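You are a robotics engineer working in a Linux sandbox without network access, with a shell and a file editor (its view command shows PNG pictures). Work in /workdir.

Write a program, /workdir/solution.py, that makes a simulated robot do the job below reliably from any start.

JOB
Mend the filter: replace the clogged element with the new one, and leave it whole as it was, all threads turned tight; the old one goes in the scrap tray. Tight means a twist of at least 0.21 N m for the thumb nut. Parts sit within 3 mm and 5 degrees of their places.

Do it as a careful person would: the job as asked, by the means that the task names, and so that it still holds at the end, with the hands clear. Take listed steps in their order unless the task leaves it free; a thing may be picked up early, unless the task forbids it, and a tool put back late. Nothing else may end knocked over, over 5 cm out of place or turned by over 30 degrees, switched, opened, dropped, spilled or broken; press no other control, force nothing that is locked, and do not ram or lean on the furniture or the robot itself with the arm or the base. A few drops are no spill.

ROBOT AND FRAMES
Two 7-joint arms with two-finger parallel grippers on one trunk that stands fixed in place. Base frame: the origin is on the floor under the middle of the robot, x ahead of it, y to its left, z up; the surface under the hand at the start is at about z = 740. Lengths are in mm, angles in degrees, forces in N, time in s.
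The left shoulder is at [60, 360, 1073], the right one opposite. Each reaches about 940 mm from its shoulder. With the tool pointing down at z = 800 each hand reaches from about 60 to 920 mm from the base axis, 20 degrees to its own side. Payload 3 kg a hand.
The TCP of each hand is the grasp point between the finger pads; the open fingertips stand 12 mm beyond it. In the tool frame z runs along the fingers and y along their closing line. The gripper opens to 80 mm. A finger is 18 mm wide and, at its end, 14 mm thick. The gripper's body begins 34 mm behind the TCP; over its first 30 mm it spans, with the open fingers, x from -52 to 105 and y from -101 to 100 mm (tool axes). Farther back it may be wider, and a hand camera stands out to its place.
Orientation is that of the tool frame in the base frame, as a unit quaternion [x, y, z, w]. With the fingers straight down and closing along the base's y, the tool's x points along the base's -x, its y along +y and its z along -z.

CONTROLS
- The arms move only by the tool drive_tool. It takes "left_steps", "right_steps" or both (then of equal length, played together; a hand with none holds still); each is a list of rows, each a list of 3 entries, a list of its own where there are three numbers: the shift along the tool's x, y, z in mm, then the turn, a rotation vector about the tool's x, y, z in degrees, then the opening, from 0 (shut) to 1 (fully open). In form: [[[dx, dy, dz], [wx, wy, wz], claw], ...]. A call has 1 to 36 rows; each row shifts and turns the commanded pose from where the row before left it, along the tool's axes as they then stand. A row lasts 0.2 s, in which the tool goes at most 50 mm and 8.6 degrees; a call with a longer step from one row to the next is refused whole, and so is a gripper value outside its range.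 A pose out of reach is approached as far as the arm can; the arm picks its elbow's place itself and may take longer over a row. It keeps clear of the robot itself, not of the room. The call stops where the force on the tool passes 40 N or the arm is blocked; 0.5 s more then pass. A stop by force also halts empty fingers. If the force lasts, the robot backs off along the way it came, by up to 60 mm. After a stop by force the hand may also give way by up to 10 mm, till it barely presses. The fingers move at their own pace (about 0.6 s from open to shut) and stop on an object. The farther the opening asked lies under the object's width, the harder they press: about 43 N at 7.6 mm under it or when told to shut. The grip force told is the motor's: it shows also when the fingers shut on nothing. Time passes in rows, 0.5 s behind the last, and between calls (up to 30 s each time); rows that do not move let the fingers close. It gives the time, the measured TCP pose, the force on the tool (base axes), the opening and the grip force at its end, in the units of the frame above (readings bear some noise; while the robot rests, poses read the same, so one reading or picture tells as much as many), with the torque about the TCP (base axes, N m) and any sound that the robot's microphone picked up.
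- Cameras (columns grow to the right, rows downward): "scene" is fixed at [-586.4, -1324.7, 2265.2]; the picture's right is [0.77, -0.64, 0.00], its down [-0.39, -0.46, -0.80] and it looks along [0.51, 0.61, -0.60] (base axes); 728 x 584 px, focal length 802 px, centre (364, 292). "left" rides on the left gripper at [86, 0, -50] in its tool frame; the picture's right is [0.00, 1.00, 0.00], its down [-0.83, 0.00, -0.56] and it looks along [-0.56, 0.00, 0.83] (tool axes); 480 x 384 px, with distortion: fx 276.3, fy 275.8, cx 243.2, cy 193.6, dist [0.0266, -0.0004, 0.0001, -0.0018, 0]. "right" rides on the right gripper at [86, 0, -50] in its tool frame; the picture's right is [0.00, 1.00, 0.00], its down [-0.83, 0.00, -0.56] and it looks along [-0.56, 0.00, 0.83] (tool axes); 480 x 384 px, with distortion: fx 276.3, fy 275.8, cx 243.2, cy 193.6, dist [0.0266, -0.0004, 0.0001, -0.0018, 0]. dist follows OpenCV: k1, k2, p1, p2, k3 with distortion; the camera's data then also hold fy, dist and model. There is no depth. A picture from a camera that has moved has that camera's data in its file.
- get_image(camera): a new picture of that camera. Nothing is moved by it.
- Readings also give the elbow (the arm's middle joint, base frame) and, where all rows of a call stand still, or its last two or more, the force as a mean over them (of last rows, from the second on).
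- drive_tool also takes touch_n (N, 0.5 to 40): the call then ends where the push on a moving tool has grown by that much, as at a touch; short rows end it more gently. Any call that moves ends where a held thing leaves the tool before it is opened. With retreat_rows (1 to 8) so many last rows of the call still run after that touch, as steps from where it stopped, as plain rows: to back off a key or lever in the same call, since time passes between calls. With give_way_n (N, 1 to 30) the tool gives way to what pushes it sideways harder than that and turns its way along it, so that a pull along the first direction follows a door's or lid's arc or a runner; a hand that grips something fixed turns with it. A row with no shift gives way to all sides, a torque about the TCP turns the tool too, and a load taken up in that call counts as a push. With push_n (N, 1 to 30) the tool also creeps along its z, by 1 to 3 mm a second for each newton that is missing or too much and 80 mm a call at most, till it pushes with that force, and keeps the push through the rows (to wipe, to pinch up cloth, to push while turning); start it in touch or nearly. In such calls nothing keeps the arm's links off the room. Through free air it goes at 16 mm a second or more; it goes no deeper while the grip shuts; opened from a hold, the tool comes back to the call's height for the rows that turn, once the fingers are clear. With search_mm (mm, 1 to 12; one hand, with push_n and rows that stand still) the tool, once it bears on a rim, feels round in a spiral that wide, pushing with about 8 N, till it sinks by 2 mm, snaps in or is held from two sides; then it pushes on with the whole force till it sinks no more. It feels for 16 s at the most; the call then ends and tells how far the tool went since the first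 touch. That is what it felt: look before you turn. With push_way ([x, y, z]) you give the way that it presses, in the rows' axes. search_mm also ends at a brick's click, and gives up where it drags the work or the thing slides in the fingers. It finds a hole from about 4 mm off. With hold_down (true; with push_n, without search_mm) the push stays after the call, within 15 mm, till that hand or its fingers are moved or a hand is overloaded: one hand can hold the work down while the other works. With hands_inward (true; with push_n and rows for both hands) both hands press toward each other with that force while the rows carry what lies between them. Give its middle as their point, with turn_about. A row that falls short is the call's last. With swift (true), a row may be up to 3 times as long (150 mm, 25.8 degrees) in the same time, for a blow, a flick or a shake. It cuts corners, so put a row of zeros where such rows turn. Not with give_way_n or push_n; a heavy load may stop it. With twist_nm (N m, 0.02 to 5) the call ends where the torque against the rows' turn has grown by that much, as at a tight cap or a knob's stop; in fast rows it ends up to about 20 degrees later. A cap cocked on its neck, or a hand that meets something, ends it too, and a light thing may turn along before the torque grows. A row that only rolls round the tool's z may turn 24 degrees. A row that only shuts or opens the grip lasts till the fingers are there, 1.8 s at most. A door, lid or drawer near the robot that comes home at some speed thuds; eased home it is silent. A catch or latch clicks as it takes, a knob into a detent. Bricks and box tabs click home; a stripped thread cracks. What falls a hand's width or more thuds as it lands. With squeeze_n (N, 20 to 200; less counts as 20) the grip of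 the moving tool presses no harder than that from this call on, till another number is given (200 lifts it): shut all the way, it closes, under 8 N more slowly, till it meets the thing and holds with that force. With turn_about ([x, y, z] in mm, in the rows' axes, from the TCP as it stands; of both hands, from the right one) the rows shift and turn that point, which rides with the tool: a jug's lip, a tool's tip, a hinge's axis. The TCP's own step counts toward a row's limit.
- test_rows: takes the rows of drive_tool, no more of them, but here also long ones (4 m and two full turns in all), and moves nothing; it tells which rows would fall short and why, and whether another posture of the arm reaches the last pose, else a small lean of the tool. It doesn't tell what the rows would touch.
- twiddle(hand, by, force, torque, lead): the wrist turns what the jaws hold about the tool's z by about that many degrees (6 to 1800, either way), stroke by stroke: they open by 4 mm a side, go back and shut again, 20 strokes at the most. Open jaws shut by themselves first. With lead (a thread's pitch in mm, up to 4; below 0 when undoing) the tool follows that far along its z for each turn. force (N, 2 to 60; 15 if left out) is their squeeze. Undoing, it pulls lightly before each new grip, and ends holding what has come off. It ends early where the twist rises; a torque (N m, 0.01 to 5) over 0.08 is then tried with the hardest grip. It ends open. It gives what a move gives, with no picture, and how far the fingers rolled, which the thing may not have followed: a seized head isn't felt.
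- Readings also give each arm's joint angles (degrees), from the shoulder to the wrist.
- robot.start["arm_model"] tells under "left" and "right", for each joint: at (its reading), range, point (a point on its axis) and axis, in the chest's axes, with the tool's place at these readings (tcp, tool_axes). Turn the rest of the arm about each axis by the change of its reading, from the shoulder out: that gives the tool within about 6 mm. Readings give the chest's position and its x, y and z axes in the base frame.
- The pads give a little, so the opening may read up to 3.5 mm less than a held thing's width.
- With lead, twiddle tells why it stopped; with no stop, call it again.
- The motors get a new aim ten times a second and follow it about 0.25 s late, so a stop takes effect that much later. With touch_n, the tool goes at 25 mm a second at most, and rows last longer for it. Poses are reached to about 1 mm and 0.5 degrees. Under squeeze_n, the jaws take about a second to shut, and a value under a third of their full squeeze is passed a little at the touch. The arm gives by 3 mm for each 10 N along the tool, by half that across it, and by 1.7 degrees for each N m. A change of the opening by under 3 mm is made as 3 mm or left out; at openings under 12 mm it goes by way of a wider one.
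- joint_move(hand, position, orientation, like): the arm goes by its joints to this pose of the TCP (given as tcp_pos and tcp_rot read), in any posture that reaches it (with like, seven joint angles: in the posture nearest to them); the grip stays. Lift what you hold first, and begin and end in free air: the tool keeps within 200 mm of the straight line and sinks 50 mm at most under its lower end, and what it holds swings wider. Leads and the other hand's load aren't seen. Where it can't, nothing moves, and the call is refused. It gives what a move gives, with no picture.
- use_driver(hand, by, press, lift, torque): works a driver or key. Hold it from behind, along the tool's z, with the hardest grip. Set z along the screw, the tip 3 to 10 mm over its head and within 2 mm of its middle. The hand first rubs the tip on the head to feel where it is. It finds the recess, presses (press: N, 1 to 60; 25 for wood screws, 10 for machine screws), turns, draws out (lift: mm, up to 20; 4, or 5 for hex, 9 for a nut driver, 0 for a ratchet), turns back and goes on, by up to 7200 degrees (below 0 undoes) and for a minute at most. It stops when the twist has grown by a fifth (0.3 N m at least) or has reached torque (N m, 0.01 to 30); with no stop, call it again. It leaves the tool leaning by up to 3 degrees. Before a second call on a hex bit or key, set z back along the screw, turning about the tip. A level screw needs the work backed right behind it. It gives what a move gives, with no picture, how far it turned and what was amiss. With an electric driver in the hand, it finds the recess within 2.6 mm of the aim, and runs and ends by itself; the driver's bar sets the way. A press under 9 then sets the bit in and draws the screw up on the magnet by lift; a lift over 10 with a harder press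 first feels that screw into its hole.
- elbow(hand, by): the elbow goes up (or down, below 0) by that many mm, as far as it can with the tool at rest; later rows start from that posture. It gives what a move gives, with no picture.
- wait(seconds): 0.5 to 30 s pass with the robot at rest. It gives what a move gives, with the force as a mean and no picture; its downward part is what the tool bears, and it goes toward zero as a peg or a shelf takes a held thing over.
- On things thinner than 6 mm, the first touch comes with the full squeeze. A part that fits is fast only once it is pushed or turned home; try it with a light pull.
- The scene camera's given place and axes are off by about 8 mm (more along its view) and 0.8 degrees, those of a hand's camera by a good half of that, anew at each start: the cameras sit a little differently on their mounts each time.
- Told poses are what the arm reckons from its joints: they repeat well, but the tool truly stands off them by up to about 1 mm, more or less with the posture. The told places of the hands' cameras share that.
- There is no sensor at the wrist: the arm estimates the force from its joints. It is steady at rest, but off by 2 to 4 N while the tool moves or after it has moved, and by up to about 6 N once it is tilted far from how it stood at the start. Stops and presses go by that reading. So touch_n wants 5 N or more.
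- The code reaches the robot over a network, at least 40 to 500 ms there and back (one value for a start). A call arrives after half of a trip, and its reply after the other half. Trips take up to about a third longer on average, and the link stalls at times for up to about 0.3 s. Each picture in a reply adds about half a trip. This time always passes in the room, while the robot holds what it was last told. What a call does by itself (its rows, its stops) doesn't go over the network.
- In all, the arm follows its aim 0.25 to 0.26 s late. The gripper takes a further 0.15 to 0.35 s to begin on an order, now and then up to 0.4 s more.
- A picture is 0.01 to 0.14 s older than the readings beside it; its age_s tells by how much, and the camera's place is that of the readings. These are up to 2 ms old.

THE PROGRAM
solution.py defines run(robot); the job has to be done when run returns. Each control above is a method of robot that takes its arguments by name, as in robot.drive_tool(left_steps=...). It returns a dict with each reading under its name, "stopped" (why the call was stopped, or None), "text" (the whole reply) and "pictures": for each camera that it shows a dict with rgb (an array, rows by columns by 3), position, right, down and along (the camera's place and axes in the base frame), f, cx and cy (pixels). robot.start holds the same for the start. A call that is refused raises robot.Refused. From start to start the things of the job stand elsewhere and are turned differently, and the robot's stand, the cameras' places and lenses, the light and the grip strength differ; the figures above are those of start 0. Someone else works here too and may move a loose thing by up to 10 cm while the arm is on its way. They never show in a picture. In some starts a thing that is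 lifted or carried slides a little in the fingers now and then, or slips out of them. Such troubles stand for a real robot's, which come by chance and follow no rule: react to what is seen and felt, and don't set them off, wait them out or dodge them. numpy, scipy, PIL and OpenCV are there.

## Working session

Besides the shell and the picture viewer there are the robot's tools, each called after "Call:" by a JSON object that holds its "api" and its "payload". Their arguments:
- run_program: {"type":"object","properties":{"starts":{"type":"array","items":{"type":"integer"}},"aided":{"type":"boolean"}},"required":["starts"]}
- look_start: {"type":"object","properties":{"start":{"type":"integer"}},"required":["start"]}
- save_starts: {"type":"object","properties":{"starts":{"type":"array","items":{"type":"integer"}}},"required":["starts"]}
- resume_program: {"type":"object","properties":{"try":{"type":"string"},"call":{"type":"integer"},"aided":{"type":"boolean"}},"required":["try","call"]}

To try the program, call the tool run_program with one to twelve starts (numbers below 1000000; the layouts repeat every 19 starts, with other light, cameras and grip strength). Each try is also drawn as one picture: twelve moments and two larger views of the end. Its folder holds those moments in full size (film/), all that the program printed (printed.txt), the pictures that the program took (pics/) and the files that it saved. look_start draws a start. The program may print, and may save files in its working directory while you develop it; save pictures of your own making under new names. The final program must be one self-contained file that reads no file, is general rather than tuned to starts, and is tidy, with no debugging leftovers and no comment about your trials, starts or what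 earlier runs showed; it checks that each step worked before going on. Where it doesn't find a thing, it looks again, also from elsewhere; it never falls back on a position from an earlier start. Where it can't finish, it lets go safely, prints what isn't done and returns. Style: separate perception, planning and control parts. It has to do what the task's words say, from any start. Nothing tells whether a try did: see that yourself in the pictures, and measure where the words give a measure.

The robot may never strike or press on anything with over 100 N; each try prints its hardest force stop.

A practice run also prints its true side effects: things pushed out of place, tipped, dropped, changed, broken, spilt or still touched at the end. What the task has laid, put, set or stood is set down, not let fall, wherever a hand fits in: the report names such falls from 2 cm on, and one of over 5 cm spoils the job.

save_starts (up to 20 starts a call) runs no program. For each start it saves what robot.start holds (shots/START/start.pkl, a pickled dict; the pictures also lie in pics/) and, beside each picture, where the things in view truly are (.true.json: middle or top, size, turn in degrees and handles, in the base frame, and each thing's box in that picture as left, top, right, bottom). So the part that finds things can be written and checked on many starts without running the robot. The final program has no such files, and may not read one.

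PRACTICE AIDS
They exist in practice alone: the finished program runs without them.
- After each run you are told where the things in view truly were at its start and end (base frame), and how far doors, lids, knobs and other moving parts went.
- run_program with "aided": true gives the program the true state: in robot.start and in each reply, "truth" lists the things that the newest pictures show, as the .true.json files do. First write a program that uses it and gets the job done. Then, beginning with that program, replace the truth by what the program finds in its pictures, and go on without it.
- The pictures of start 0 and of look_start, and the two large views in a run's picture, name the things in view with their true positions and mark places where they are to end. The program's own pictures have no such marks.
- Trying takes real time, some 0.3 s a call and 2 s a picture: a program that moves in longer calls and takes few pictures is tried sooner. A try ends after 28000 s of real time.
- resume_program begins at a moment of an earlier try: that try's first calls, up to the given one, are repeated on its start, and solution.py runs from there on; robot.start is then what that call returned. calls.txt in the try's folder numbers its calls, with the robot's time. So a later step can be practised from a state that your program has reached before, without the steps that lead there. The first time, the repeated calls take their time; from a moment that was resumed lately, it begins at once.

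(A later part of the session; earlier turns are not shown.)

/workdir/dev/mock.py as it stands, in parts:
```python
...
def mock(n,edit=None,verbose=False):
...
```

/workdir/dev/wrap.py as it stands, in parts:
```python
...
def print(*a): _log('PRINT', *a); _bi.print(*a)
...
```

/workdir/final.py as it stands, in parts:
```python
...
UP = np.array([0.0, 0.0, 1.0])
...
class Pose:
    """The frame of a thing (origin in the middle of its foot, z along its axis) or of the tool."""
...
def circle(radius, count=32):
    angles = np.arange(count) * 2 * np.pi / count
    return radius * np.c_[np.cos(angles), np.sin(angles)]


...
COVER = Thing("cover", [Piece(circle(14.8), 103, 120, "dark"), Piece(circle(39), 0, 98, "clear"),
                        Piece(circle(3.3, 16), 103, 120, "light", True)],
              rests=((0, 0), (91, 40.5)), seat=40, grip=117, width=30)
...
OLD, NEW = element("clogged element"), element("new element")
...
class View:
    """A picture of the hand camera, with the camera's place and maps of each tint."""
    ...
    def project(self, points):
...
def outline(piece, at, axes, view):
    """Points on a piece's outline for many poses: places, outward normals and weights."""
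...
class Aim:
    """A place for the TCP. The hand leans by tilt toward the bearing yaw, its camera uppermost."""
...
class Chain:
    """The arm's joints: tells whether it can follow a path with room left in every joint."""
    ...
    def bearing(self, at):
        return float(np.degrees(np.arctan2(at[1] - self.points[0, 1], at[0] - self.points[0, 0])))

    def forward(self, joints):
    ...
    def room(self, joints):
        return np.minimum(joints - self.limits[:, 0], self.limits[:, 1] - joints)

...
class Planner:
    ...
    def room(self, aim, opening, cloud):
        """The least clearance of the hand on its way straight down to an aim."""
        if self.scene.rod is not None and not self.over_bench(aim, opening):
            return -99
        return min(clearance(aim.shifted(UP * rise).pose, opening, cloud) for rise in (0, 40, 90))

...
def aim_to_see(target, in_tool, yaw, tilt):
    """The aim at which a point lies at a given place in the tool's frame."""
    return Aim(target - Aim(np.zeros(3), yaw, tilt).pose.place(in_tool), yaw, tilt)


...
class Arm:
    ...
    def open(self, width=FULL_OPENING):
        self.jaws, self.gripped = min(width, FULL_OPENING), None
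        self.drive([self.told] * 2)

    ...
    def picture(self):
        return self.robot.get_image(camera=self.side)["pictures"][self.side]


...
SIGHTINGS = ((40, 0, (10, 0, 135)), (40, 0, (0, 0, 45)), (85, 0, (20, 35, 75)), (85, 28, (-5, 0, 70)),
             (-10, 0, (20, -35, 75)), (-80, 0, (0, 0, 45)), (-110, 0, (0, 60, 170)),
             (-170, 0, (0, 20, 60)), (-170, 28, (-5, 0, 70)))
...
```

View /workdir/runs/014_start6/film.png

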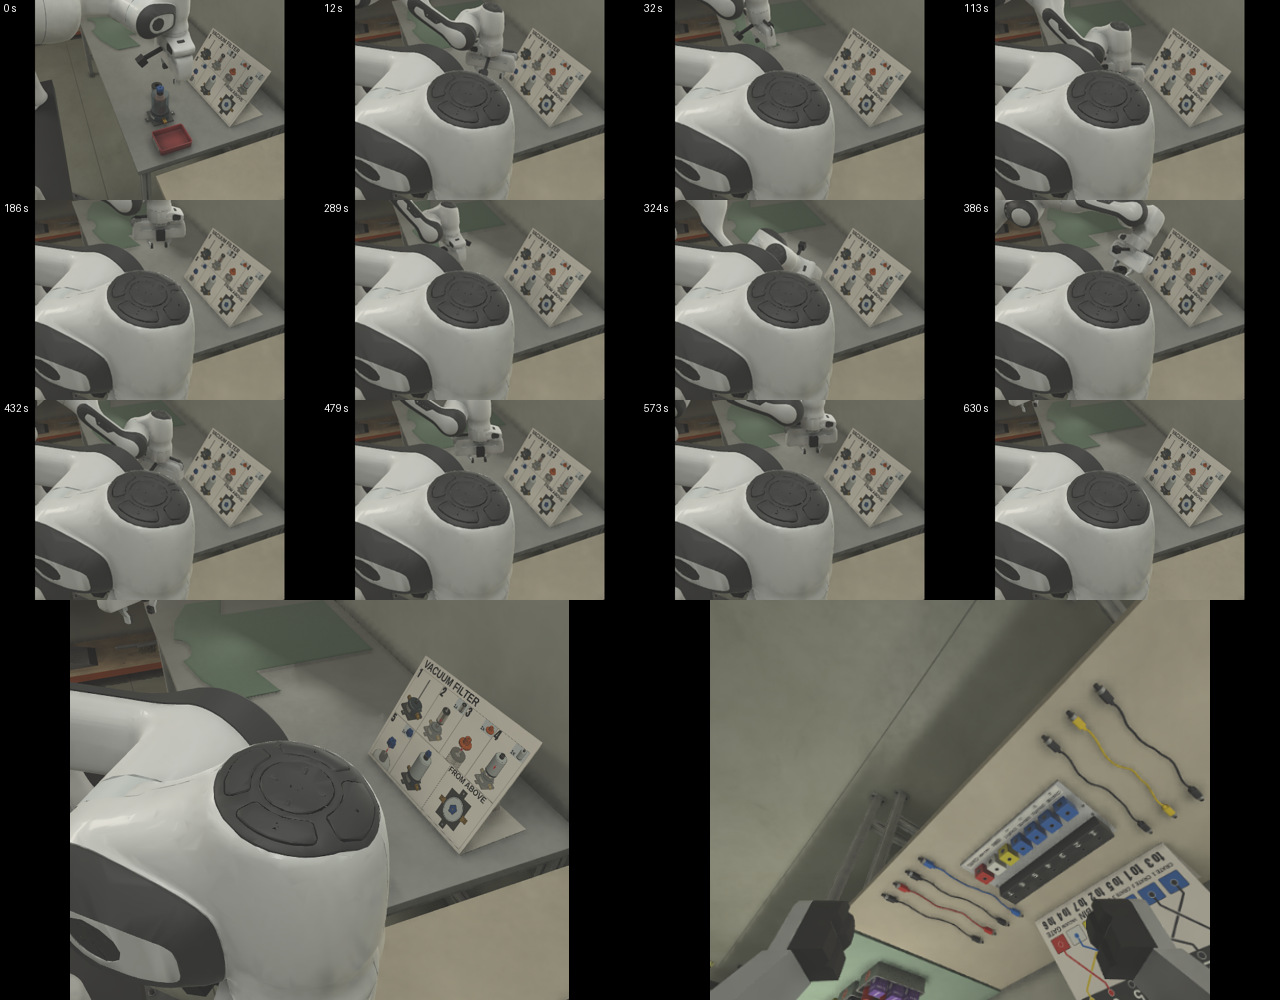

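```bash
cd /workdir; cut -c1-240 runs/014_start6/log.txt | sed -n 171,262p; ls runs/014_start6 runs/014_start6/pics | head -40
```

```text
  #123 t378.3 drive 2  [609.3  -1.7 901.3] y19 t45 e [-0.9 -0.4  0.6] F [-0.3  1.5  0.2] o 79.7 j 38 
  #124 t380.9 drive 10 {'touch_n': 10} [610.  -1. 856.] y20 t45 e [-0.2  0.3  0.3] F [-1.4  0.8 -0.2] o 79.7 j 36 
  #125 t383.0 drive 2  [610.   -1.3 856.2] y20 t45 e [-0.1 -0.1  0.4] F [-0.7  1.   2.9] o 52.8 j 37 
  #126 t385.8 drive 11  [ 610.    -1.2 1008.7] y20 t45 e [-0.1  0.1  0.3] F [-2.   1.8 -0.1] o 52.8 j 44 
PUT_ON_ROD new element
  #127 t386.7 drive 1  [ 610.1   -1.1 1008.3] y20 t45 e [ 0.2 -0.4 -0.5] F [-1.8  1.4 -0.2] o 52.8 j 44 
  #128 look
  inhand new element d [0. 0. 0.] tilt 45.0->45.0 0.25 ERR [-0.8 -0.1  1.1] tilt 0
  #129 t387.7 drive 1  [610.3  -1.2 994.2] y20 t45 e [ 0.4 -0.5  0.4] F [2.1 2.4 0. ] o 52.8 j 43 
  #130 t394.3 drive 29 {'touch_n': 7.0} [609.2  -1.1 856.2] y20 t45 e [-0.8 -0.2  6.4] F [-1.7  2.3  1.5] o 52.8 j 36 stopped in row 29 TOUCH
  #131 t395.5 drive 2  [609.1  -1.1 856.2] y20 t45 e [-0.1 -0.   0. ] F [-1.7  2.2  1.5] o 66.7 j 36 
  #132 t396.9 drive 4  [609.4  -0.7 950.3] y20 t45 e [ 0.2  0.4 -0.3] F [-1.   0.6  0.5] o 66.7 j 40 
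  #133 look
  believe new element True [-0.  -0.9 47.2] lean 0 0.60 ERR [-0.  -0.6  0.8] tilt 0 [(0.6, 0), (0.51, 0), (0.35, 0)]
BRING retainer on the filter
APPROACH retainer
  #134 t399.1 drive 7  [750.9 176.6 842.7] y10 t0 e [ 0.8 -1.5  0.1] F [-1.1 -0.1 -0.4] o 50.9 j 19 
  #135 look
  believe retainer True [139.9 179.8   0. ] lean 0 0.81 ERR [-0.1  0.   1.1] tilt 0 [(0.81, 0)]
  #136 t400.2 drive 1  [750.7 178.9 817.4] y10 t-0 e [ 0.8 -0.1 -0.2] F [ 2.5  0.9 -0.7] o 50.9 j 18 
  #137 t402.6 drive 9 {'touch_n': 10} [750.8 178.6 772.9] y10 t-0 e [ 0.9 -0.4  0.3] F [0.3 1.2 2.4] o 50.9 j 17 
  #138 t404.2 drive 2  [750.7 178.6 772.8] y10 t-0 e [ 0.5 -0.3  0.1] F [ 0.5  0.2 -0.2] o 0.0 j 18 
PRINT retainer: the jaws closed to 0 mm, not 21
  #139 t405.6 drive 2  [750.7 178.6 772.8] y10 t-0 e [ 0.4 -0.2  0.1] F [ 0.5  0.2 -0.3] o 35.0 j 18 
  #140 t408.6 drive 12  [750.4 179.5 949.9] y10 t-0 e [ 0.   0.7 -0.7] F [-0.1  0.1  0.1] o 35.0 j 20 
SEARCH retainer
  #141 t409.8 drive 3  [ 683.8  161.3 1019.7] y15 t-0 e [ 0.5  0.5 -1.3] F [ 0.3  1.5 -1.8] o 35.0 j 29 
  #142 look
  #143 t413.1 drive 13  [ 743.9  248.9 1021. ] y-85 t0 e [0.3 1.1 0. ] F [-0.2 -1.  -0.2] o 35.0 j -76 
  #144 look
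INSPECT retainer
  #145 t415.7 drive 3  [756.5 305.8 948.4] y-77 t-0 e [ 0.4  0.4 -0.3] F [ 1.7  1.8 -0.9] o 35.0 j -75 
  #146 look
  #147 t419.3 drive 14  [730.7 243.5 948.6] y32 t0 e [ 0.4 -0.1 -0.1] F [-0.8  0.6 -0.3] o 35.0 j 33 
  #148 look
  believe retainer True [154.9 266.7  -0. ] lean 0 0.79 ERR [-0.1 -0.1  1.1] tilt 0 [(0.79, 0), (0.73, 1), (0.44, 35), (0.4, 33)]
APPROACH retainer
  #149 t421.9 drive 3  [765.2 265.8 842.3] y31 t-0 e [ 0.3 -0.1 -0.3] F [0.7 0.8 1.7] o 50.9 j 28 
  #150 look
  believe retainer True [154.6 266.3  -0. ] lean 0 0.82 ERR [-0.4 -0.5  1.1] tilt 0 [(0.82, 0)]
  #151 t423.6 drive 1  [764.7 265.2 816.6] y31 t-0 e [ 0.1 -0.3 -1. ] F [ 0.4  1.2 -0.3] o 50.9 j 28 
  #152 t426.1 drive 9 {'touch_n': 10} [764.1 265.  771.6] y31 t-0 e [-0.5 -0.5 -1. ] F [-0.2  0.9  1.7] o 50.9 j 28 
  #153 t428.0 drive 2  [764.2 264.9 771.9] y31 t-0 e [-0.2 -0.5 -0.4] F [0.  0.9 1.8] o 20.9 j 28 
  #154 t429.0 drive 2  [764.  265.2 811.2] y31 t-0 e [-0.4 -0.1 -1. ] F [-1.9  2.  -2.2] o 20.6 j 28 
PUT_ON_ROD retainer
  #155 t431.9 drive 11  [610.4  -0.8 971.7] y34 t-0 e [1.  0.3 0.1] F [1.7 1.8 0.8] o 20.6 j 61 
  #156 look
  inhand retainer d [0. 0. 0.] tilt -0.1->-0.1 0.69 ERR [-0.1 -0.4  0.2] tilt 1
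  #157 t432.9 drive 1  [609.1  -1.  956.7] y34 t0 e [-0.3  0.1  0.1] F [0.7 2.6 0.7] o 20.6 j 60 
  #158 t434.6 drive 15 {'touch_n': 7.0} [609.4  -1.3 940.5] y34 t0 e [ 0.  -0.2 57.9] F [-0.6  0.9 -2. ] o 20.6 j 60 stopped in row 5 TOUCH
  #159 t439.6 drive 3 {'push_n': 8, 'search_mm': 5} [609.7  -1.2 888.5] y34 t-0 e [  0.3   0.1 -52. ] F [-1.5  0.8  2. ] o 20.6 j 60 stopped in row 3 it sank and bears again, or is held from two sides the left tool went since the first touc
  #160 t441.2 drive 2  [609.7  -1.2 888.5] y34 t-0 e [0. 0. 0.] F [0.3 0.8 0.9] o 34.8 j 60 
  #161 t442.6 drive 3  [609.3  -0.9 958.1] y34 t-0 e [-0.4  0.3 -0.4] F [-0.3  0.5 -1. ] o 34.8 j 61 
  #162 look
  believe retainer True [ -0.   -0.2 117.4] lean 0 0.70 ERR [-1.  -0.9  1.5] tilt 0 [(0.7, 0), (0.7, 0)]
BRING cover on the filter
APPROACH cover
  #163 t445.0 drive 8  [569.4 278.6 938.5] y30 t0 e [ 0.1 -0.3  0.9] F [-0.2  0.2 -0.7] o 59.8 j 35 
  #164 look
  believe cover True [-41.1 279.6   0. ] lean 0 0.66 ERR [-0.1 -1.1  0.6] tilt 0 [(0.66, 0)]
  #165 t445.9 drive 1  [568.4 278.8 912.5] y30 t0 e [-0.5 -0.1 -0.1] F [ 0.  -0.4  0.4] o 59.8 j 34 
  #166 t448.3 drive 9 {'touch_n': 10} [569.1 279.5 868.1] y30 t0 e [0.2 0.6 0.5] F [0.5 0.7 1.2] o 59.8 j 29 
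  #167 t449.7 drive 2  [569.  279.5 868.1] y30 t0 e [0.  0.5 0.4] F [0.8 1.  0.7] o 27.8 j 29 
  #168 t450.7 drive 2  [568.  279.2 908.4] y30 t-0 e [-1.   0.   0.6] F [ 0.   1.1 -2.5] o 27.8 j 33 
PUT_ON_ROD cover
  #169 t454.7 drive 13  [ 611.6   -0.3 1067.6] y20 t0 e [ 1.2  0.3 -0.5] F [ 1.3 -1.1 -2.5] o 27.8 j 49 
  #170 look
  inhand cover d [0. 0. 0.] tilt 0.0->0.0 0.54 ERR [-0.9 -0.4  1.1] tilt 0
  #171 t455.7 drive 1  [ 611.4   -0.1 1052.1] y20 t0 e [ 1.   0.5 -1. ] F [1.  1.5 0.3] o 27.8 j 49 
  #172 t461.4 drive 31 {'touch_n': 7.0} [611.7   0.4 938.8] y20 t0 e [ 1.   0.9 36.7] F [-0.1  2.1 -1.8] o 27.6 j 47 stopped in row 25 TOUCH
  #173 t469.7 drive 3 {'push_n': 8, 'search_mm': 5} [610.8  -0.  907.9] y20 t-2 e [ -0.9  -0.4 -30.9] F [-0.9  0.8  1.2] o 27.6 j 48 stopped in row 3 it sank and bears again, or is held from two sides the left tool went since the first touc
  #174 t470.9 drive 2  [610.9  -0.  908. ] y20 t-2 e [ 0.1 -0.   0.1] F [-0.8  0.5  1.1] o 41.5 j 48 
  #175 t472.8 drive 3  [610.2  -0.4 977.6] y20 t-2 e [-0.6 -0.4 -0.3] F [ 1.2  0.  -0.8] o 41.5 j 50 
  #176 look
  believe cover False [(0.26, 0), (0.17, 0), (0.14, 0)] {'name': 'filter cover', 'centre': [611.0, 0.0, 850.0], 'size': [81.0, 81.0, 121.0], 'yaw': -92.0, 'tilt': 0, 'foot_top_z': [790.0, 910.0]}
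PRINT cover: it isn't where it should be
  #177 t474.0 drive 2  [610.2  -1.5 977.6] y20 t-2 e [-0.5 -1.4 -0.2] F [ 0.6  2.  -1.9] o 44.4 j 50 
SEARCH cover
  #178 t475.4 drive 3  [ 545.8    4.1 1021.4] y-3 t0 e [ 0.3 -0.5  0.4] F [ 1.1  2.7 -1. ] o 44.4 j 31 
  #179 look
  #180 t478.7 drive 13  [ 630.6   67.8 1021.4] y-103 t0 e [ 0.6 -0.6  0.4] F [-0.3  1.2  1. ] o 44.4 j -76 
  #181 look
INSPECT cover
  #182 t486.4 drive 4  [768.1  82.  999.1] y-94 t-0 e [-0.8 -0.2  0.9] F [ 0.1  0.9 -0.2] o 44.4 j -75 
  #183 look
  #184 t490.8 drive 14  [725.9  30.  998.1] y16 t0 e [-0.6 -0.3 -0.1] F [1.6 1.6 1.2] o 44.4 j 34 
  #185 look
  believe cover False [(0.07, 13), (0.07, 0), (0.07, 95), (0.06, 159)] {'name': 'filter cover', 'centre': [611.0, 0.0, 850.0], 'size': [81.0, 81.0, 121.0], 'yaw': -92.0, 'tilt': 0, 'foot_top_z': [790.0, 910.0]}
  #186 t492.9 drive 5  [ 545.9    4.2 1020.9] y-3 t-0 e [ 0.4 -0.4 -0.1] F [0.4 0.3 1.8] o 44.4 j 29 
  #187 look
  #188 t496.2 drive 13  [ 630.    68.4 1021. ] y-103 t0 e [ 0. -0.  0.] F [-0.8 -0.8  0.5] o 44.4 j -78 
  #189 look
runs/014_start6:
calls.txt
film
film.png
log.txt
pics
printed.txt
rec.pkl
solution.py

runs/014_start6/pics:
000_left.json
000_left.png
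000_right.json
000_right.png
000_scene.json
000_scene.png
003_left.json
003_left.png
006_left.json
006_left.png
008_left.json
008_left.png
010_left.json
010_left.png
013_left.json
013_left.png
015_left.json
015_left.png
018_left.json
018_left.png
020_left.json
020_left.png
022_left.json
022_left.png
025_left.json
025_left.png
027_left.json
027_left.png
030_left.json
```

```bash
cd /workdir; cat dev/t_see.py | head -60; cat mont.py; ls runs/014_start6/pics | grep png | tr '\n' ' '; sed -n 1,12p runs/014_start6/calls.txt
```

```text
import pickle,sys,time
exec(open('src/a_base.py').read()+open('src/b_see.py').read())
np.set_printoptions(precision=1,suppress=True,linewidth=170)
def views(path,mount=Pose(np.zeros(3))):
    out=[]
    for d in pickle.load(open(path,'rb')):
        if 'left' not in d['pictures'] : continue
        v=View(d['pictures']['left'],Pose(np.array(d['left_tcp_pos']),Rotation.from_quat(d['left_tcp_rot']).as_matrix()),d['left_opening'],mount)
        v.truth={t['name']:t for t in d.get('truth') or [] if 'centre' in t}; out.append(v)
    return out
def draw(v,fits,sc=2):
    im=cv2.resize(v.picture['rgb'],None,fx=sc,fy=sc,interpolation=cv2.INTER_CUBIC); im=np.clip(im*1.5,0,255).astype(np.uint8)
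    m=cv2.resize(v.fingers().astype(np.uint8),None,fx=sc,fy=sc); cv2.drawContours(im,cv2.findContours(m,cv2.RETR_LIST,cv2.CHAIN_APPROX_NONE)[0],-1,(255,0,255),1)
    for th,p in fits:
        for pc in th.pieces:
            P,N,W=outline(pc,p.at[None],p.axes[None],v); uv=v.project(P[0][W[0]>0])
            for u in uv:
                if np.isfinite(u).all(): cv2.circle(im,tuple(np.round(((u+.5)*sc-.5)*8).astype(int)),8,(0,255,0),-1,cv2.LINE_AA,3)
    return im
def sheet(ims,cols,path):
    while len(ims)%cols: ims.append(ims[0]*0)
    cv2.imwrite(path,np.vstack([np.hstack(ims[i:i+cols]) for i in range(0,len(ims),cols)])[...,::-1])
def calib(vs,X0):
    obs=[]
    for v in vs:
        f=resting_poses(NUT,[v],X0,(25,25),rests=((0,0),),step=3)
        if not f: print('none'); continue
        p=refine(NUT.pieces,f[0],[v],(5,5,5,.1,.1,1),(3,2)); h=refine([NUT_HOLE],p,[v],(3,3,.1,.1,.1,1),(2.5,1.5,1.2))
        print('   %.2f %.2f %.2f'%(f[0].score,p.score,h.score),end='')
        if h.score>0.4: obs.append((v,v.camera.axes.T@unit(h.place(UP*16)-v.camera.at)))
    def res(x):
        m=Pose(x[3:6],Rotation.from_rotvec(np.radians(x[6:])).as_matrix())
        return np.r_[np.concatenate([np.cross((v.told@m).inverse().place(x[:3]),r) for v,r in obs])/0.25,x[3:6]/4,x[6:]/0.5]
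    r=least_squares(res,np.r_[X0+UP*16,np.zeros(6)],loss='soft_l1')
    print('\n',len(obs),np.round(r.x[:3]-X0-UP*16,2).tolist(),r.x[3:],'rms',(r.fun[:-6].std()*.25).round(2))
    return Pose(r.x[3:6],Rotation.from_rotvec(np.radians(r.x[6:])).as_matrix())
if __name__=='__main__':
  M={}
  for s in (0,4,5,8,12,16,17,18):
    vs=views(f'runs/010_start{s}/shots.pkl'); F=[v.truth['thumb nut']['centre'] for v in vs if 'thumb nut' in v.truth][0]; X0=np.array([F[0],F[1],910.])
    w=np.median(vs[0].sample.__self__.picture['rgb'][150:280,330:].reshape(-1,3),0) if s not in (8,12) else np.median(vs[0].picture['rgb'][230:280,300:].reshape(-1,3),0)
    for v in vs: v.remount(Pose(np.zeros(3)),w)
    t=time.time(); m=calib(vs[3:],X0) if len(vs)>3 else None; print(s,time.time()-t); M[s]=(m and (m.at,m.axes),w)
  pickle.dump(M,open('dev/mounts.pkl','wb'))
import sys,glob
from PIL import Image, ImageDraw
# usage: mont.py out cols scale files...
out,cols,sc=sys.argv[1],int(sys.argv[2]),float(sys.argv[3]); fs=sys.argv[4:]
w,h=int(480*sc),int(384*sc)
W=Image.new('RGB',(w*cols,h*((len(fs)+cols-1)//cols)))
for i,f in enumerate(fs):
    im=Image.open(f).convert('RGB').resize((w,h),Image.LANCZOS); ImageDraw.Draw(im).text((3,3),f.split('/')[-1],fill=(255,255,0))
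    W.paste(im,((i%cols)*w,(i//cols)*h))
W.save(out)
000_left.png 000_right.png 000_scene.png 003_left.png 006_left.png 008_left.png 010_left.png 013_left.png 015_left.png 018_left.png 020_left.png 022_left.png 025_left.png 027_left.png 030_left.png 033_left.png 043_left.png 045_left.png 048_left.png 050_left.png 052_left.png 061_left.png 067_left.png 069_left.png 076_left.png 081_left.png 083_left.png 090_left.png 095_left.png 097_left.png 104_left.png 105_left.png 110_left.png 114_left.png 116_left.png 119_left.png 121_left.png 123_left.png 130_left.png 135_left.png 137_left.png 138_left.png 145_left.png 150_left.png 152_left.png 160_left.png 162_left.png 164_left.png 166_left.png 168_left.png 175_left.png 181_left.png 183_left.png 190_left.png 196_left.png 199_left.png 202_left.png 204_left.png 206_left.png 208_left.png 210_left.png 213_left.png 215_left.png 217_left.png 219_left.png 221_left.png 224_left.png 228_left.png 230_left.png 232_left.png 234_left.png 237_left.png 239_left.png 243_left.png 245_left.png 247_left.png 249_left.png 252_left.png 254_left.png 256_left.png 258_left.png 1 3.4 s drive_tool
2 4.8 s drive_tool
3 4.9 s get_image
4 6.9 s drive_tool
5 7.0 s get_image
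6 9.1 s drive_tool
7 9.2 s get_image
8 10.4 s drive_tool
9 10.5 s get_image
10 12.4 s drive_tool
11 12.5 s get_image
12 14.2 s drive_tool
```

```bash
cd /workdir; cat > dev/rv.py <<'EOF'
import pickle,sys,time,glob
exec(open('/workdir/final.py').read())
np.set_printoptions(precision=1,suppress=True,linewidth=170)
def runviews(run):
    d=glob.glob(f'/workdir/runs/{run}*')[0]; R=pickle.load(open(d+'/rec.pkl','rb'))
    fs=[f for f in sorted(glob.glob(d+'/pics/*_left.png'),key=lambda f:int(f.split('/')[-1].split('_')[0])) if not f.endswith('/000_left.png')]
    fs=fs[-len(R['rec']):]
    assert len(fs)==len(R['rec']),(len(fs),len(R['rec']))
    V={}
    for f,r in zip(fs,R['rec']):
        v=View({**r['pic'],'rgb':cv2.imread(f)[...,::-1].copy()},Pose(*r['tool']),r['opening'],Pose(*R['mount']),R['white']); v.truth=r['truth']; v.n=r['n']; V[r['n']]=v
    return V,R['rod']
def draw(v,fits=(),sc=1.5,gain=None):
    im=cv2.resize(v.picture['rgb'],None,fx=sc,fy=sc,interpolation=cv2.INTER_CUBIC); im=np.clip(im*(gain or 150/np.percentile(im,70)),0,255).astype(np.uint8)
    for th,p in fits:
        for pc in th.pieces:
            P,N,W=outline(pc,p.at[None],p.axes[None],v); uv=v.project(P[0][W[0]>0])
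            for u in uv:
                if np.isfinite(u).all(): cv2.circle(im,tuple(np.round(((u+.5)*sc-.5)*8).astype(int)),8,(0,255,0),-1,cv2.LINE_AA,3)
    cv2.putText(im,str(v.n),(4,14),0,.5,(255,255,0)); return im
def sheet(ims,cols,path='/tmp/s.png'):
    ims=list(ims)
    while len(ims)%cols: ims.append(ims[0]*0)
    cv2.imwrite(path,np.vstack([np.hstack(ims[i:i+cols]) for i in range(0,len(ims),cols)])[...,::-1])
EOF
python - <<'EOF'
exec(open('dev/rv.py').read())
V,rod=runviews('014_start6')
S=lambda t:(t,Pose(rod+UP*t.seat))
sheet([draw(V[58],[S(COVER)],1),draw(V[176],[S(COVER)],1),draw(V[179],[S(COVER)],1),draw(V[84],[S(OLD)],1),draw(V[91],[],1),draw(V[96],[],1),draw(V[114],[],1),draw(V[119],[S(NEW)],1),draw(V[170],[],1)],3)
EOF
```

```text
(no output)
```

View /tmp/s.png

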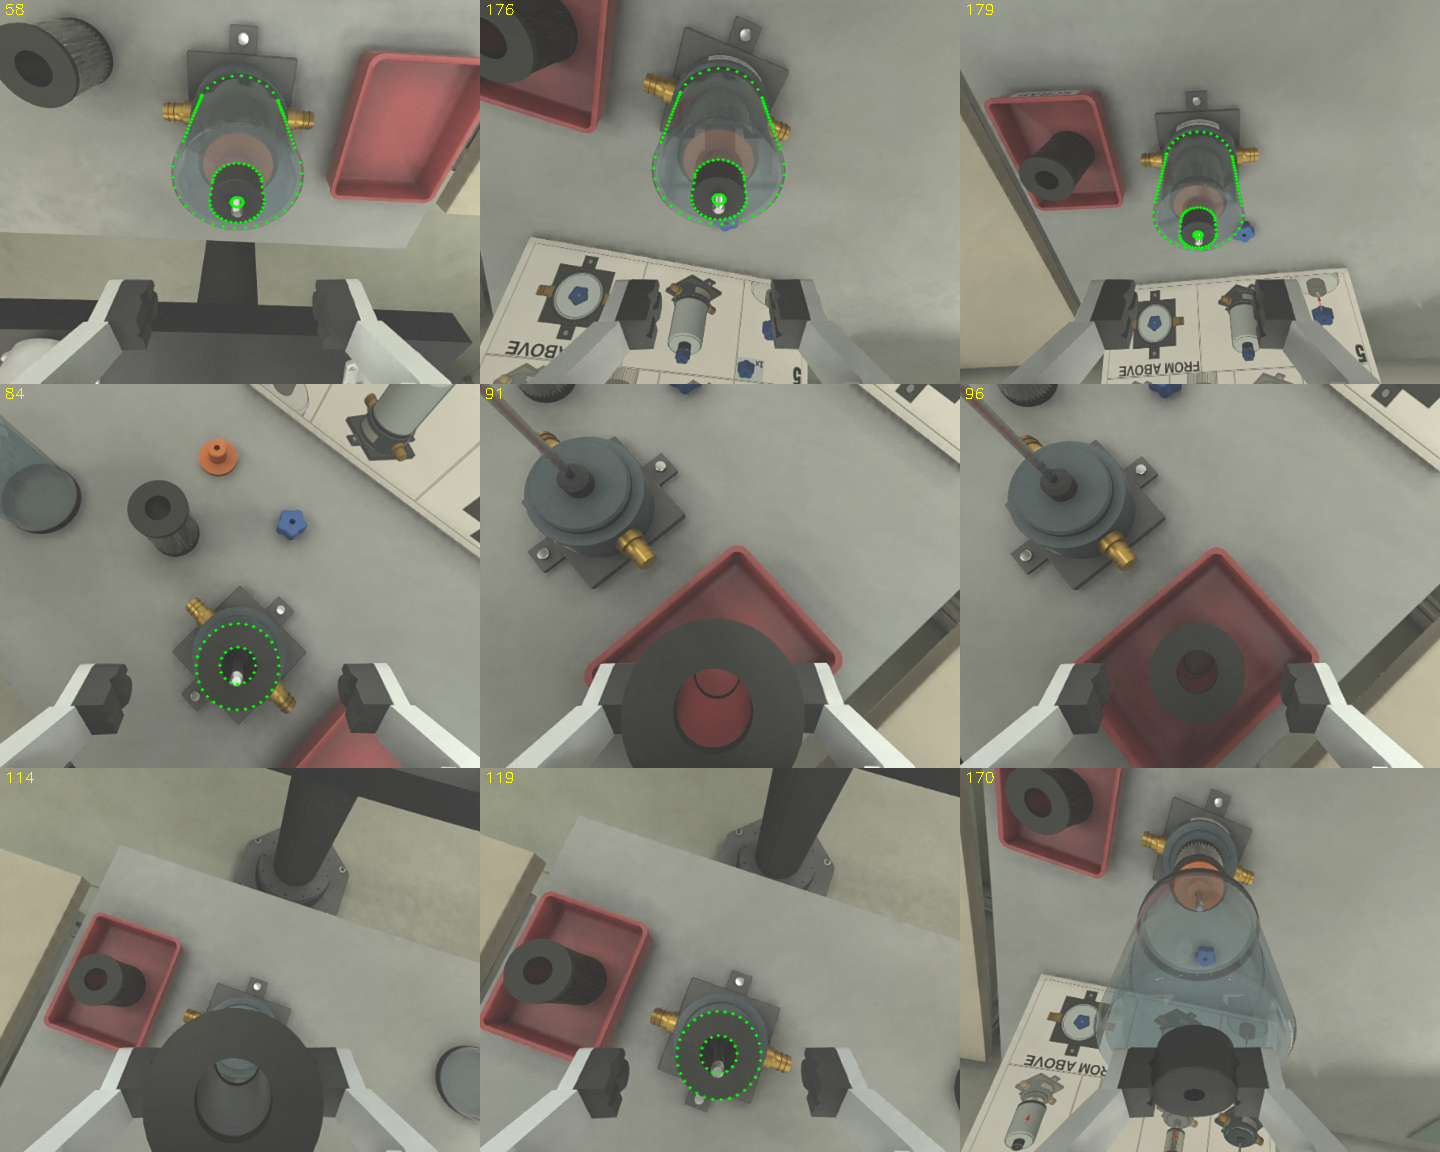

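```bash
cd /workdir; ls -ld --time-style=full-iso runs/* | awk '{print $7,$9}' | cut -c1-8,19-; for d in runs/009* runs/010*; do echo -n "$d "; tail -1 $d/calls.txt; done
```

```text
01:35:42 runs/002_start1
01:38:11 runs/003_start4
01:42:06 runs/004_start4
01:49:12 runs/005_start4
01:57:00 runs/006_start4
02:01:16 runs/007_start4
02:04:33 runs/008_start4
02:09:29 runs/009_start1
02:10:03 runs/009_start10
02:10:17 runs/009_start15
02:09:30 runs/009_start2
02:08:51 runs/009_start3
02:08:15 runs/009_start4
02:09:48 runs/009_start6
02:09:15 runs/009_start9
02:14:45 runs/010_start0
02:15:01 runs/010_start12
02:14:33 runs/010_start16
02:15:02 runs/010_start17
02:15:01 runs/010_start18
02:15:11 runs/010_start4
02:14:31 runs/010_start5
02:14:18 runs/010_start8
02:20:36 runs/011_start10
02:27:54 runs/012_start10
02:39:40 runs/013_start10
03:24:41 runs/014_start6
runs/009_start1 45 74.0 s get_image
runs/009_start10 50 83.5 s get_image
runs/009_start15 51 88.8 s get_image
runs/009_start2 51 80.2 s get_image
runs/009_start3 46 76.4 s get_image
runs/009_start4 45 57.1 s get_image
runs/009_start6 50 82.5 s get_image
runs/009_start9 50 80.3 s get_image
runs/010_start0 25 48.8 s get_image
runs/010_start12 21 27.8 s get_image
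runs/010_start16 25 34.8 s get_image
runs/010_start17 25 33.3 s get_image
runs/010_start18 25 31.5 s get_image
runs/010_start4 25 33.9 s get_image
runs/010_start5 25 33.1 s get_image
runs/010_start8 21 26.7 s get_image
```

```bash
cd /workdir; python - <<'EOF'
exec(open('dev/rv.py').read())
V,rod=runviews('014_start6')
def pts(v,L):
    return [np.round(cv2.GaussianBlur(v.picture['rgb'].astype(np.float32),(0,0),1.5)[y,x]/v.white,2) for x,y in L]
np.set_printoptions(precision=2)
print('white',V[58].white)
print('knob, clear over orange, clear over bench, bench, clear over base, base plate', pts(V[58],[(222,190),(237,150),(190,190),(140,200),(237,95),(200,62)]))
print('elem top, tray floor, tray wall', pts(V[96],[(237,250),(237,215),(170,290),(300,290)]))
print('elem top, base', pts(V[84],[(237,250),(237,228),(200,250),(237,215)]), pts(V[91],[(70,130),(130,100),(160,130)]))
ims=[]
for n in (58,176,96,84,119,114):
    v=V[n]; rgb=cv2.GaussianBlur(v.picture['rgb'].astype(np.float32)+1,(0,0),.7)/v.white
    mx,mn=rgb.max(2),rgb.min(2)
    d=-np.log(mx*(mx/mn)**1.5)
    ims.append(np.repeat(np.clip(128-d*100,0,255).astype(np.uint8)[...,None],3,2))
sheet(ims,3)
EOF
```

```text
white [113. 114. 106.]
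knob, clear over orange, clear over bench, bench, clear over base, base plate [array([0.52, 0.52, 0.54]), array([0.81, 0.74, 0.75]), array([0.77, 0.83, 0.87]), array([1.04, 1.03, 1.02]), array([0.59, 0.61, 0.62]), array([0.61, 0.62, 0.62])]
elem top, tray floor, tray wall [array([0.52, 0.52, 0.53]), array([0.77, 0.56, 0.59]), array([0.61, 0.46, 0.48]), array([0.65, 0.44, 0.47])]
elem top, base [array([0.61, 0.62, 0.62]), array([0.7 , 0.75, 0.79]), array([0.68, 0.73, 0.77]), array([0.75, 0.76, 0.76])] [array([0.68, 0.74, 0.78]), array([0.65, 0.71, 0.75]), array([0.5 , 0.52, 0.55])]
```

View /tmp/s.png

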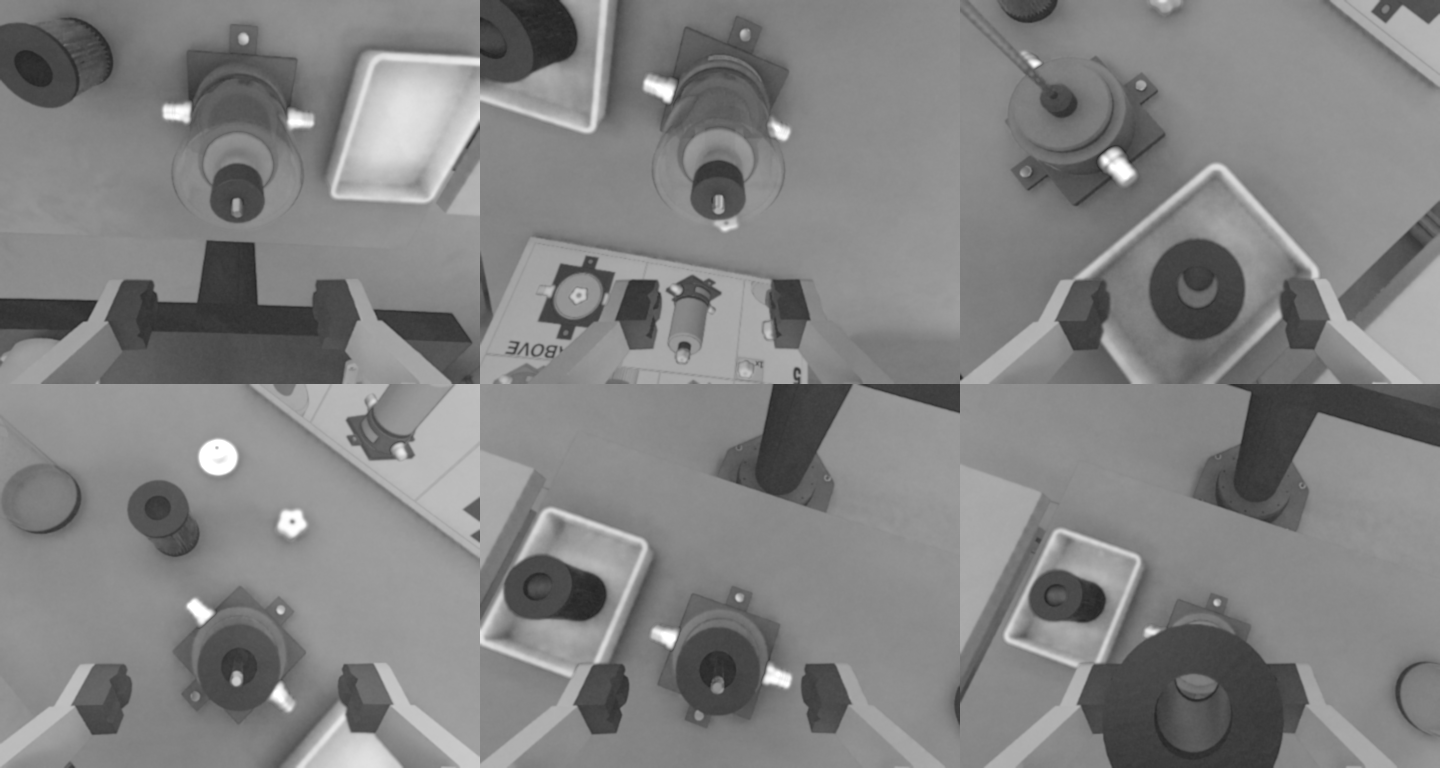

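```bash
cd /workdir; python - <<'EOF'
exec(open('dev/rv.py').read())
st=pickle.load(open('shots/12/start.pkl','rb'))
ch=Chain(st['arm_model']['left'],Pose(np.array(st['chest position'])))
print(ch.limits.tolist(), ch.rest, ch.points, ch.axes, ch.tool.at, sep='\n')
q0=np.array(st['left_joint angles'])
def solve(aim,q):
    goal=aim.pose
    for _ in range(60):
        tool,points,axes=ch.forward(q); miss=np.r_[(goal.at-tool.at)/300,Rotation.from_matrix(goal.axes@tool.axes.T).as_rotvec()]
        J=np.vstack([np.cross(axes,tool.at-points).T/300,axes.T]); q=q+np.degrees(J.T@np.linalg.solve(J@J.T+1e-2*np.eye(6),miss))*.5
    return q,np.linalg.norm(miss)
nut=np.array([760,50,926.])
for roll,tilt,it in SIGHTINGS:
    aim=aim_to_see(nut,it,ch.bearing(nut)+roll,tilt)
    q,m=solve(aim,np.array([24,30,0,70,0,80,roll*1.]))
    print(roll,tilt,aim.at,q,'%.3f'%m)
for x,y,z in ((760,50,926),(760,50,1070),(760,50,852),(750,-110,810),(750,-110,900),(710,0,1070),(700,-160,810)):
  for roll,tilt in ((0,0),(90,0),(-90,0),(-180,0),(0,45),(60,45),(-60,45),(90,45),(-90,45),(-130,45),(-180,45)):
    at=np.array([x,y,z*1.]);q,m=solve(Aim(at,ch.bearing(at)+roll,tilt),np.array([24,30,0,70,0,80,roll*1.]))
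    print((x,y,z),roll,tilt,q.round(),'%.3f'%m) if tilt or roll==0 else 0
EOF
```

```text
[[-164.0, 164.0], [-99.0, 99.0], [-164.0, 164.0], [6.0, 174.0], [-164.0, 164.0], [-33.0, 179.0], [-209.0, 119.0]]
[  7.8 -17.2   6.5 132.    2.1  65.   13.2]
[[  60.1  360.  1073.1]
 [  60.1  360.  1073.1]
 [ -32.3  372.7 1375. ]
 [  44.   352.8 1399.2]
 [ 416.2  262.7 1311.9]
 [ 416.2  262.7 1311.9]
 [ 502.   242.7 1205. ]]
[[ 0.   0.  -1. ]
 [ 0.1  1.   0. ]
 [ 0.3 -0.  -1. ]
 [ 0.2  1.   0. ]
 [-0.9  0.2  0.4]
 [ 0.2  1.   0. ]
 [-0.   0.   1. ]]
[ 502.   242.6 1105. ]
40 0 [ 769.6   52.8 1061. ] [23.5 50.7 -0.1 42.8  0.1 86.4 39.5] 0.000
40 0 [760.  50. 971.] [23.9 47.2 -0.  62.2  0.  70.6 40. ] 0.000
85 0 [ 800.3   50.6 1001. ] [22.7 64.7 -0.1 26.8  0.1 87.8 83.8] 0.020
85 28 [773.7  74.9 990.2] [11.4 55.3  7.6 47.3 21.1 84.6 73.9] 0.000
-10 0 [ 796.1   67.9 1001. ] [ 21.8  59.2  -0.4  36.5   0.4  84.3 -12.3] 0.000
-80 0 [760.  50. 971.] [ 23.9  47.2  -0.   62.1   0.   70.7 -80. ] 0.000
-110 0 [ 716.8   91.6 1096. ] [  22.6   29.8   -0.5   72.8    0.2   77.4 -111.8] 0.000
-170 0 [764.8  69.4 986. ] [  22.6   45.7   -0.3   62.6    0.2   71.7 -171.6] 0.000
-170 28 [732.4  56.8 990.2] [  28.2   27.1   -4.2  103.    -8.5   22.7 -161.9] 0.000
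(760, 50, 926) 0 0 [24. 49. -0. 65.  0. 66. -0.] 0.000
(760, 50, 926) 0 45 [ 24.  87.   0.  -4.  -0. 135.   0.] 0.404
(760, 50, 926) 60 45 [  4.  73.  33.  31.   6. 101.  59.] 0.137
(760, 50, 926) -60 45 [ 43.  73. -33.  31.  -6. 101. -59.] 0.138
(760, 50, 926) 90 45 [ 6. 58. 14. 57. 34. 77. 70.] 0.000
(760, 50, 926) -90 45 [ 41.  58. -14.  57. -34.  77. -70.] 0.000
(760, 50, 926) -130 45 [ 47.  42. -24.  91. -45.  31. -86.] 0.000
(760, 50, 926) -180 45 [  24.   39.   -0.  105.    0.   -8. -180.] 0.000
(760, 50, 1070) 0 0 [24. 47. -0. 48.  0. 85. -0.] 0.000
(760, 50, 1070) 0 45 [ 24.  76.   1.  -1.  -1. 142.   0.] 0.475
(760, 50, 1070) 60 45 [  7.  71.  39.  17.   3. 115.  68.] 0.205
(760, 50, 1070) -60 45 [ 41.  71. -39.  16.  -3. 115. -68.] 0.205
(760, 50, 1070) 90 45 [ 7. 53. 13. 46. 34. 90. 79.] 0.000
(760, 50, 1070) -90 45 [ 41.  53. -13.  46. -34.  90. -79.] 0.000
(760, 50, 1070) -130 45 [ 42.  29. -16.  89. -43.  44. -97.] 0.000
(760, 50, 1070) -180 45 [  24.   24.   -0.  104.    0.    7. -180.] 0.000
(760, 50, 852) 0 0 [24. 55. -0. 66.  0. 59. -0.] 0.000
(760, 50, 852) 0 45 [ 24.  80.   0.  18.  -0. 121.   0.] 0.453
(760, 50, 852) 60 45 [  8.  83.  31.  22.   5. 100.  56.] 0.139
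(760, 50, 852) -60 45 [ 40.  83. -31.  22.  -5. 100. -56.] 0.139
(760, 50, 852) 90 45 [ 7. 65. 15. 55. 33. 73. 67.] 0.000
(760, 50, 852) -90 45 [ 41.  65. -15.  55. -33.  73. -67.] 0.000
(760, 50, 852) -130 45 [ 49.  51. -28.  89. -43.  26. -82.] 0.000
(760, 50, 852) -180 45 [  24.   48.   -0.  101.    0.  -14. -180.] 0.000
(750, -110, 810) 0 0 [34. 80.  1. 27. -1. 71.  0.] 0.082
(750, -110, 810) 0 45 [ 34. 105.   0. -23.  -0. 135.  -0.] 0.627
(750, -110, 810) 60 45 [ 20.  89.  32.  16.   1. 100.  57.] 0.420
(750, -110, 810) -60 45 [ 54.  78. -31.  38.  -3.  90. -56.] 0.422
(750, -110, 810) 90 45 [17. 88. 38. 22.  5. 77. 77.] 0.134
(750, -110, 810) -90 45 [ 54.  84. -37.  31.  -7.  73. -76.] 0.135
(750, -110, 810) -130 45 [ 51.  68. -22.  62. -35.  33. -91.] 0.000
(750, -110, 810) -180 45 [  34.   64.   -0.   77.   -2.   -6. -178.] 0.000
(750, -110, 900) 0 0 [34. 73.  1. 27. -1. 78.  0.] 0.077
(750, -110, 900) 0 45 [ 34.  65.   1.  40.  -1. 113.   0.] 0.694
(750, -110, 900) 60 45 [ 20.  83.  35.  16.  -0. 105.  61.] 0.405
(750, -110, 900) -60 45 [ 49.  83. -34.  16.  -1. 105. -61.] 0.406
(750, -110, 900) 90 45 [15. 80. 38. 27.  7. 80. 80.] 0.111
(750, -110, 900) -90 45 [ 53.  80. -36.  27.  -9.  80. -80.] 0.112
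(750, -110, 900) -130 45 [ 51.  57. -19.  68. -38.  37. -94.] 0.000
(750, -110, 900) -180 45 [  34.   52.    0.   84.   -3.   -1. -178.] 0.000
(710, 0, 1070) 0 0 [28. 39.  2. 62. -1. 79.  0.] 0.000
(710, 0, 1070) 0 45 [ 29.  76.   2.  -2.  -2. 144.   0.] 0.411
(710, 0, 1070) 60 45 [  8.  65.  38.  28.   6. 111.  66.] 0.128
(710, 0, 1070) -60 45 [ 50.  64. -37.  28.  -8. 111. -66.] 0.128
(710, 0, 1070) 90 45 [10. 44. 14. 60. 35. 85. 76.] 0.000
(710, 0, 1070) -90 45 [ 46.  44. -10.  60. -37.  86. -75.] 0.000
(710, 0, 1070) -130 45 [ 46.  25. -14.  95. -47.  43. -94.] 0.000
(710, 0, 1070) -180 45 [  28.   21.    1.  110.   -2.    5. -179.] 0.000
(700, -160, 810) 0 0 [38. 80.  2. 27. -2. 72.  0.] 0.054
(700, -160, 810) 0 45 [ 39.  83.   0.  18.  -0. 112.   0.] 0.560
(700, -160, 810) 60 45 [15. 73. 33. 51.  2. 84. 56.] 0.352
(700, -160, 810) -60 45 [ 60.  75. -30.  44.  -4.  88. -55.] 0.374
(700, -160, 810) 90 45 [20. 86. 37. 27.  7. 76. 76.] 0.105
(700, -160, 810) -90 45 [ 57.  86. -34.  27. -10.  76. -75.] 0.105
(700, -160, 810) -130 45 [ 56.  65. -21.  67. -39.  32. -88.] 0.000
(700, -160, 810) -180 45 [  39.   62.   -0.   81.   -3.   -8. -177.] 0.000
```

```bash
cd /workdir; python - <<'EOF'
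exec(open('dev/mock.py').read().split("if __name__")[0])
_f=Chain.follow
def follow(self,joints,aims):
    r=_f(self,joints,aims)
    if r is None and DBG[0]:
        DBG[0]-=1
        least=np.minimum(self.room(joints) - 3, 10); j0=joints
        for k,aim in enumerate(aims):
            goal=aim.pose
            for _ in range(3):
                tool, points, axes = self.forward(joints)
                miss = np.r_[(goal.at - tool.at) / 300, Rotation.from_matrix(goal.axes @ tool.axes.T).as_rotvec()]
                rates = np.vstack([np.cross(axes, tool.at - points).T / 300, axes.T])
                joints = joints + np.degrees(rates.T @ np.linalg.solve(rates @ rates.T + 1e-4 * np.eye(6), miss))
            if np.linalg.norm(miss) > 0.004 or (self.room(joints) < least).any():
                print('fail',k,len(aims),j0,aim.at,'%.0f %.0f'%(aim.yaw,aim.tilt),joints,'%.4f'%np.linalg.norm(miss)); break
    return r
Chain.follow=follow
DBG=[10]; mock(12)
EOF
```

```text
fail 3 6 [17. 48. 12. 62. -9. 71. 44.] [ 800.   51. 1001.] 61 0 [21. 54.  3. 47. -3. 79. 85.] 0.2187
fail 1 10 [ 7. 56. 16. 48. 14. 84. 76.] [777.  74. 992.] 48 24 [ 7. 62. 25. 38. -0. 92. 69.] 0.0602
fail 1 15 [ 7. 56. 16. 48. 14. 84. 76.] [773.  73. 989.] 47 26 [ 14.  77.  19.   7.   5. 107.  69.] 0.2290
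fail 1 17 [ 7. 56. 16. 48. 14. 84. 76.] [770.  76. 998.] 47 26 [ 12.  71.  18.  17.   7. 103.  68.] 0.0990
fail 1 21 [ 7. 56. 16. 48. 14. 84. 76.] [773.  75. 990.] 47 26 [ 12.  74.  26.  13.  -1. 105.  69.] 0.2463
fail 1 21 [ 7. 56. 16. 48. 14. 84. 76.] [771.  74. 990.] 47 28 [ 10.  73.  29.  16.  -2. 104.  69.] 0.2423
fail 1 11 [ -12.   71.   20.   41.  -20.   71. -110.] [846. 359. 905.] -111 6 [  -9.   56.   19.   59.  -24.   66. -101.] 0.0199
fail 1 11 [ -12.   71.   20.   41.  -20.   71. -110.] [846. 359. 905.] -109 6 [ -9.  56.  19.  58. -24.  66. -99.] 0.0197
fail 1 11 [ -12.   71.   20.   41.  -20.   71. -110.] [846. 359. 905.] -107 6 [ -9.  57.  18.  58. -23.  67. -97.] 0.0195
fail 1 11 [ -12.   71.   20.   41.  -20.   71. -110.] [846. 359. 905.] -113 6 [ -10.   56.   19.   59.  -24.   66. -102.] 0.0201
12 FAIL the hand can't get at the clogged element [760.  50.] rows 197 76 room 14 jm 0 2s xx-x----- 1 thu<39/-0 >-60,160@-3/0 cov<11/0 >0,280@-17/0 ret<-3/0 >100,360@-115/0
```

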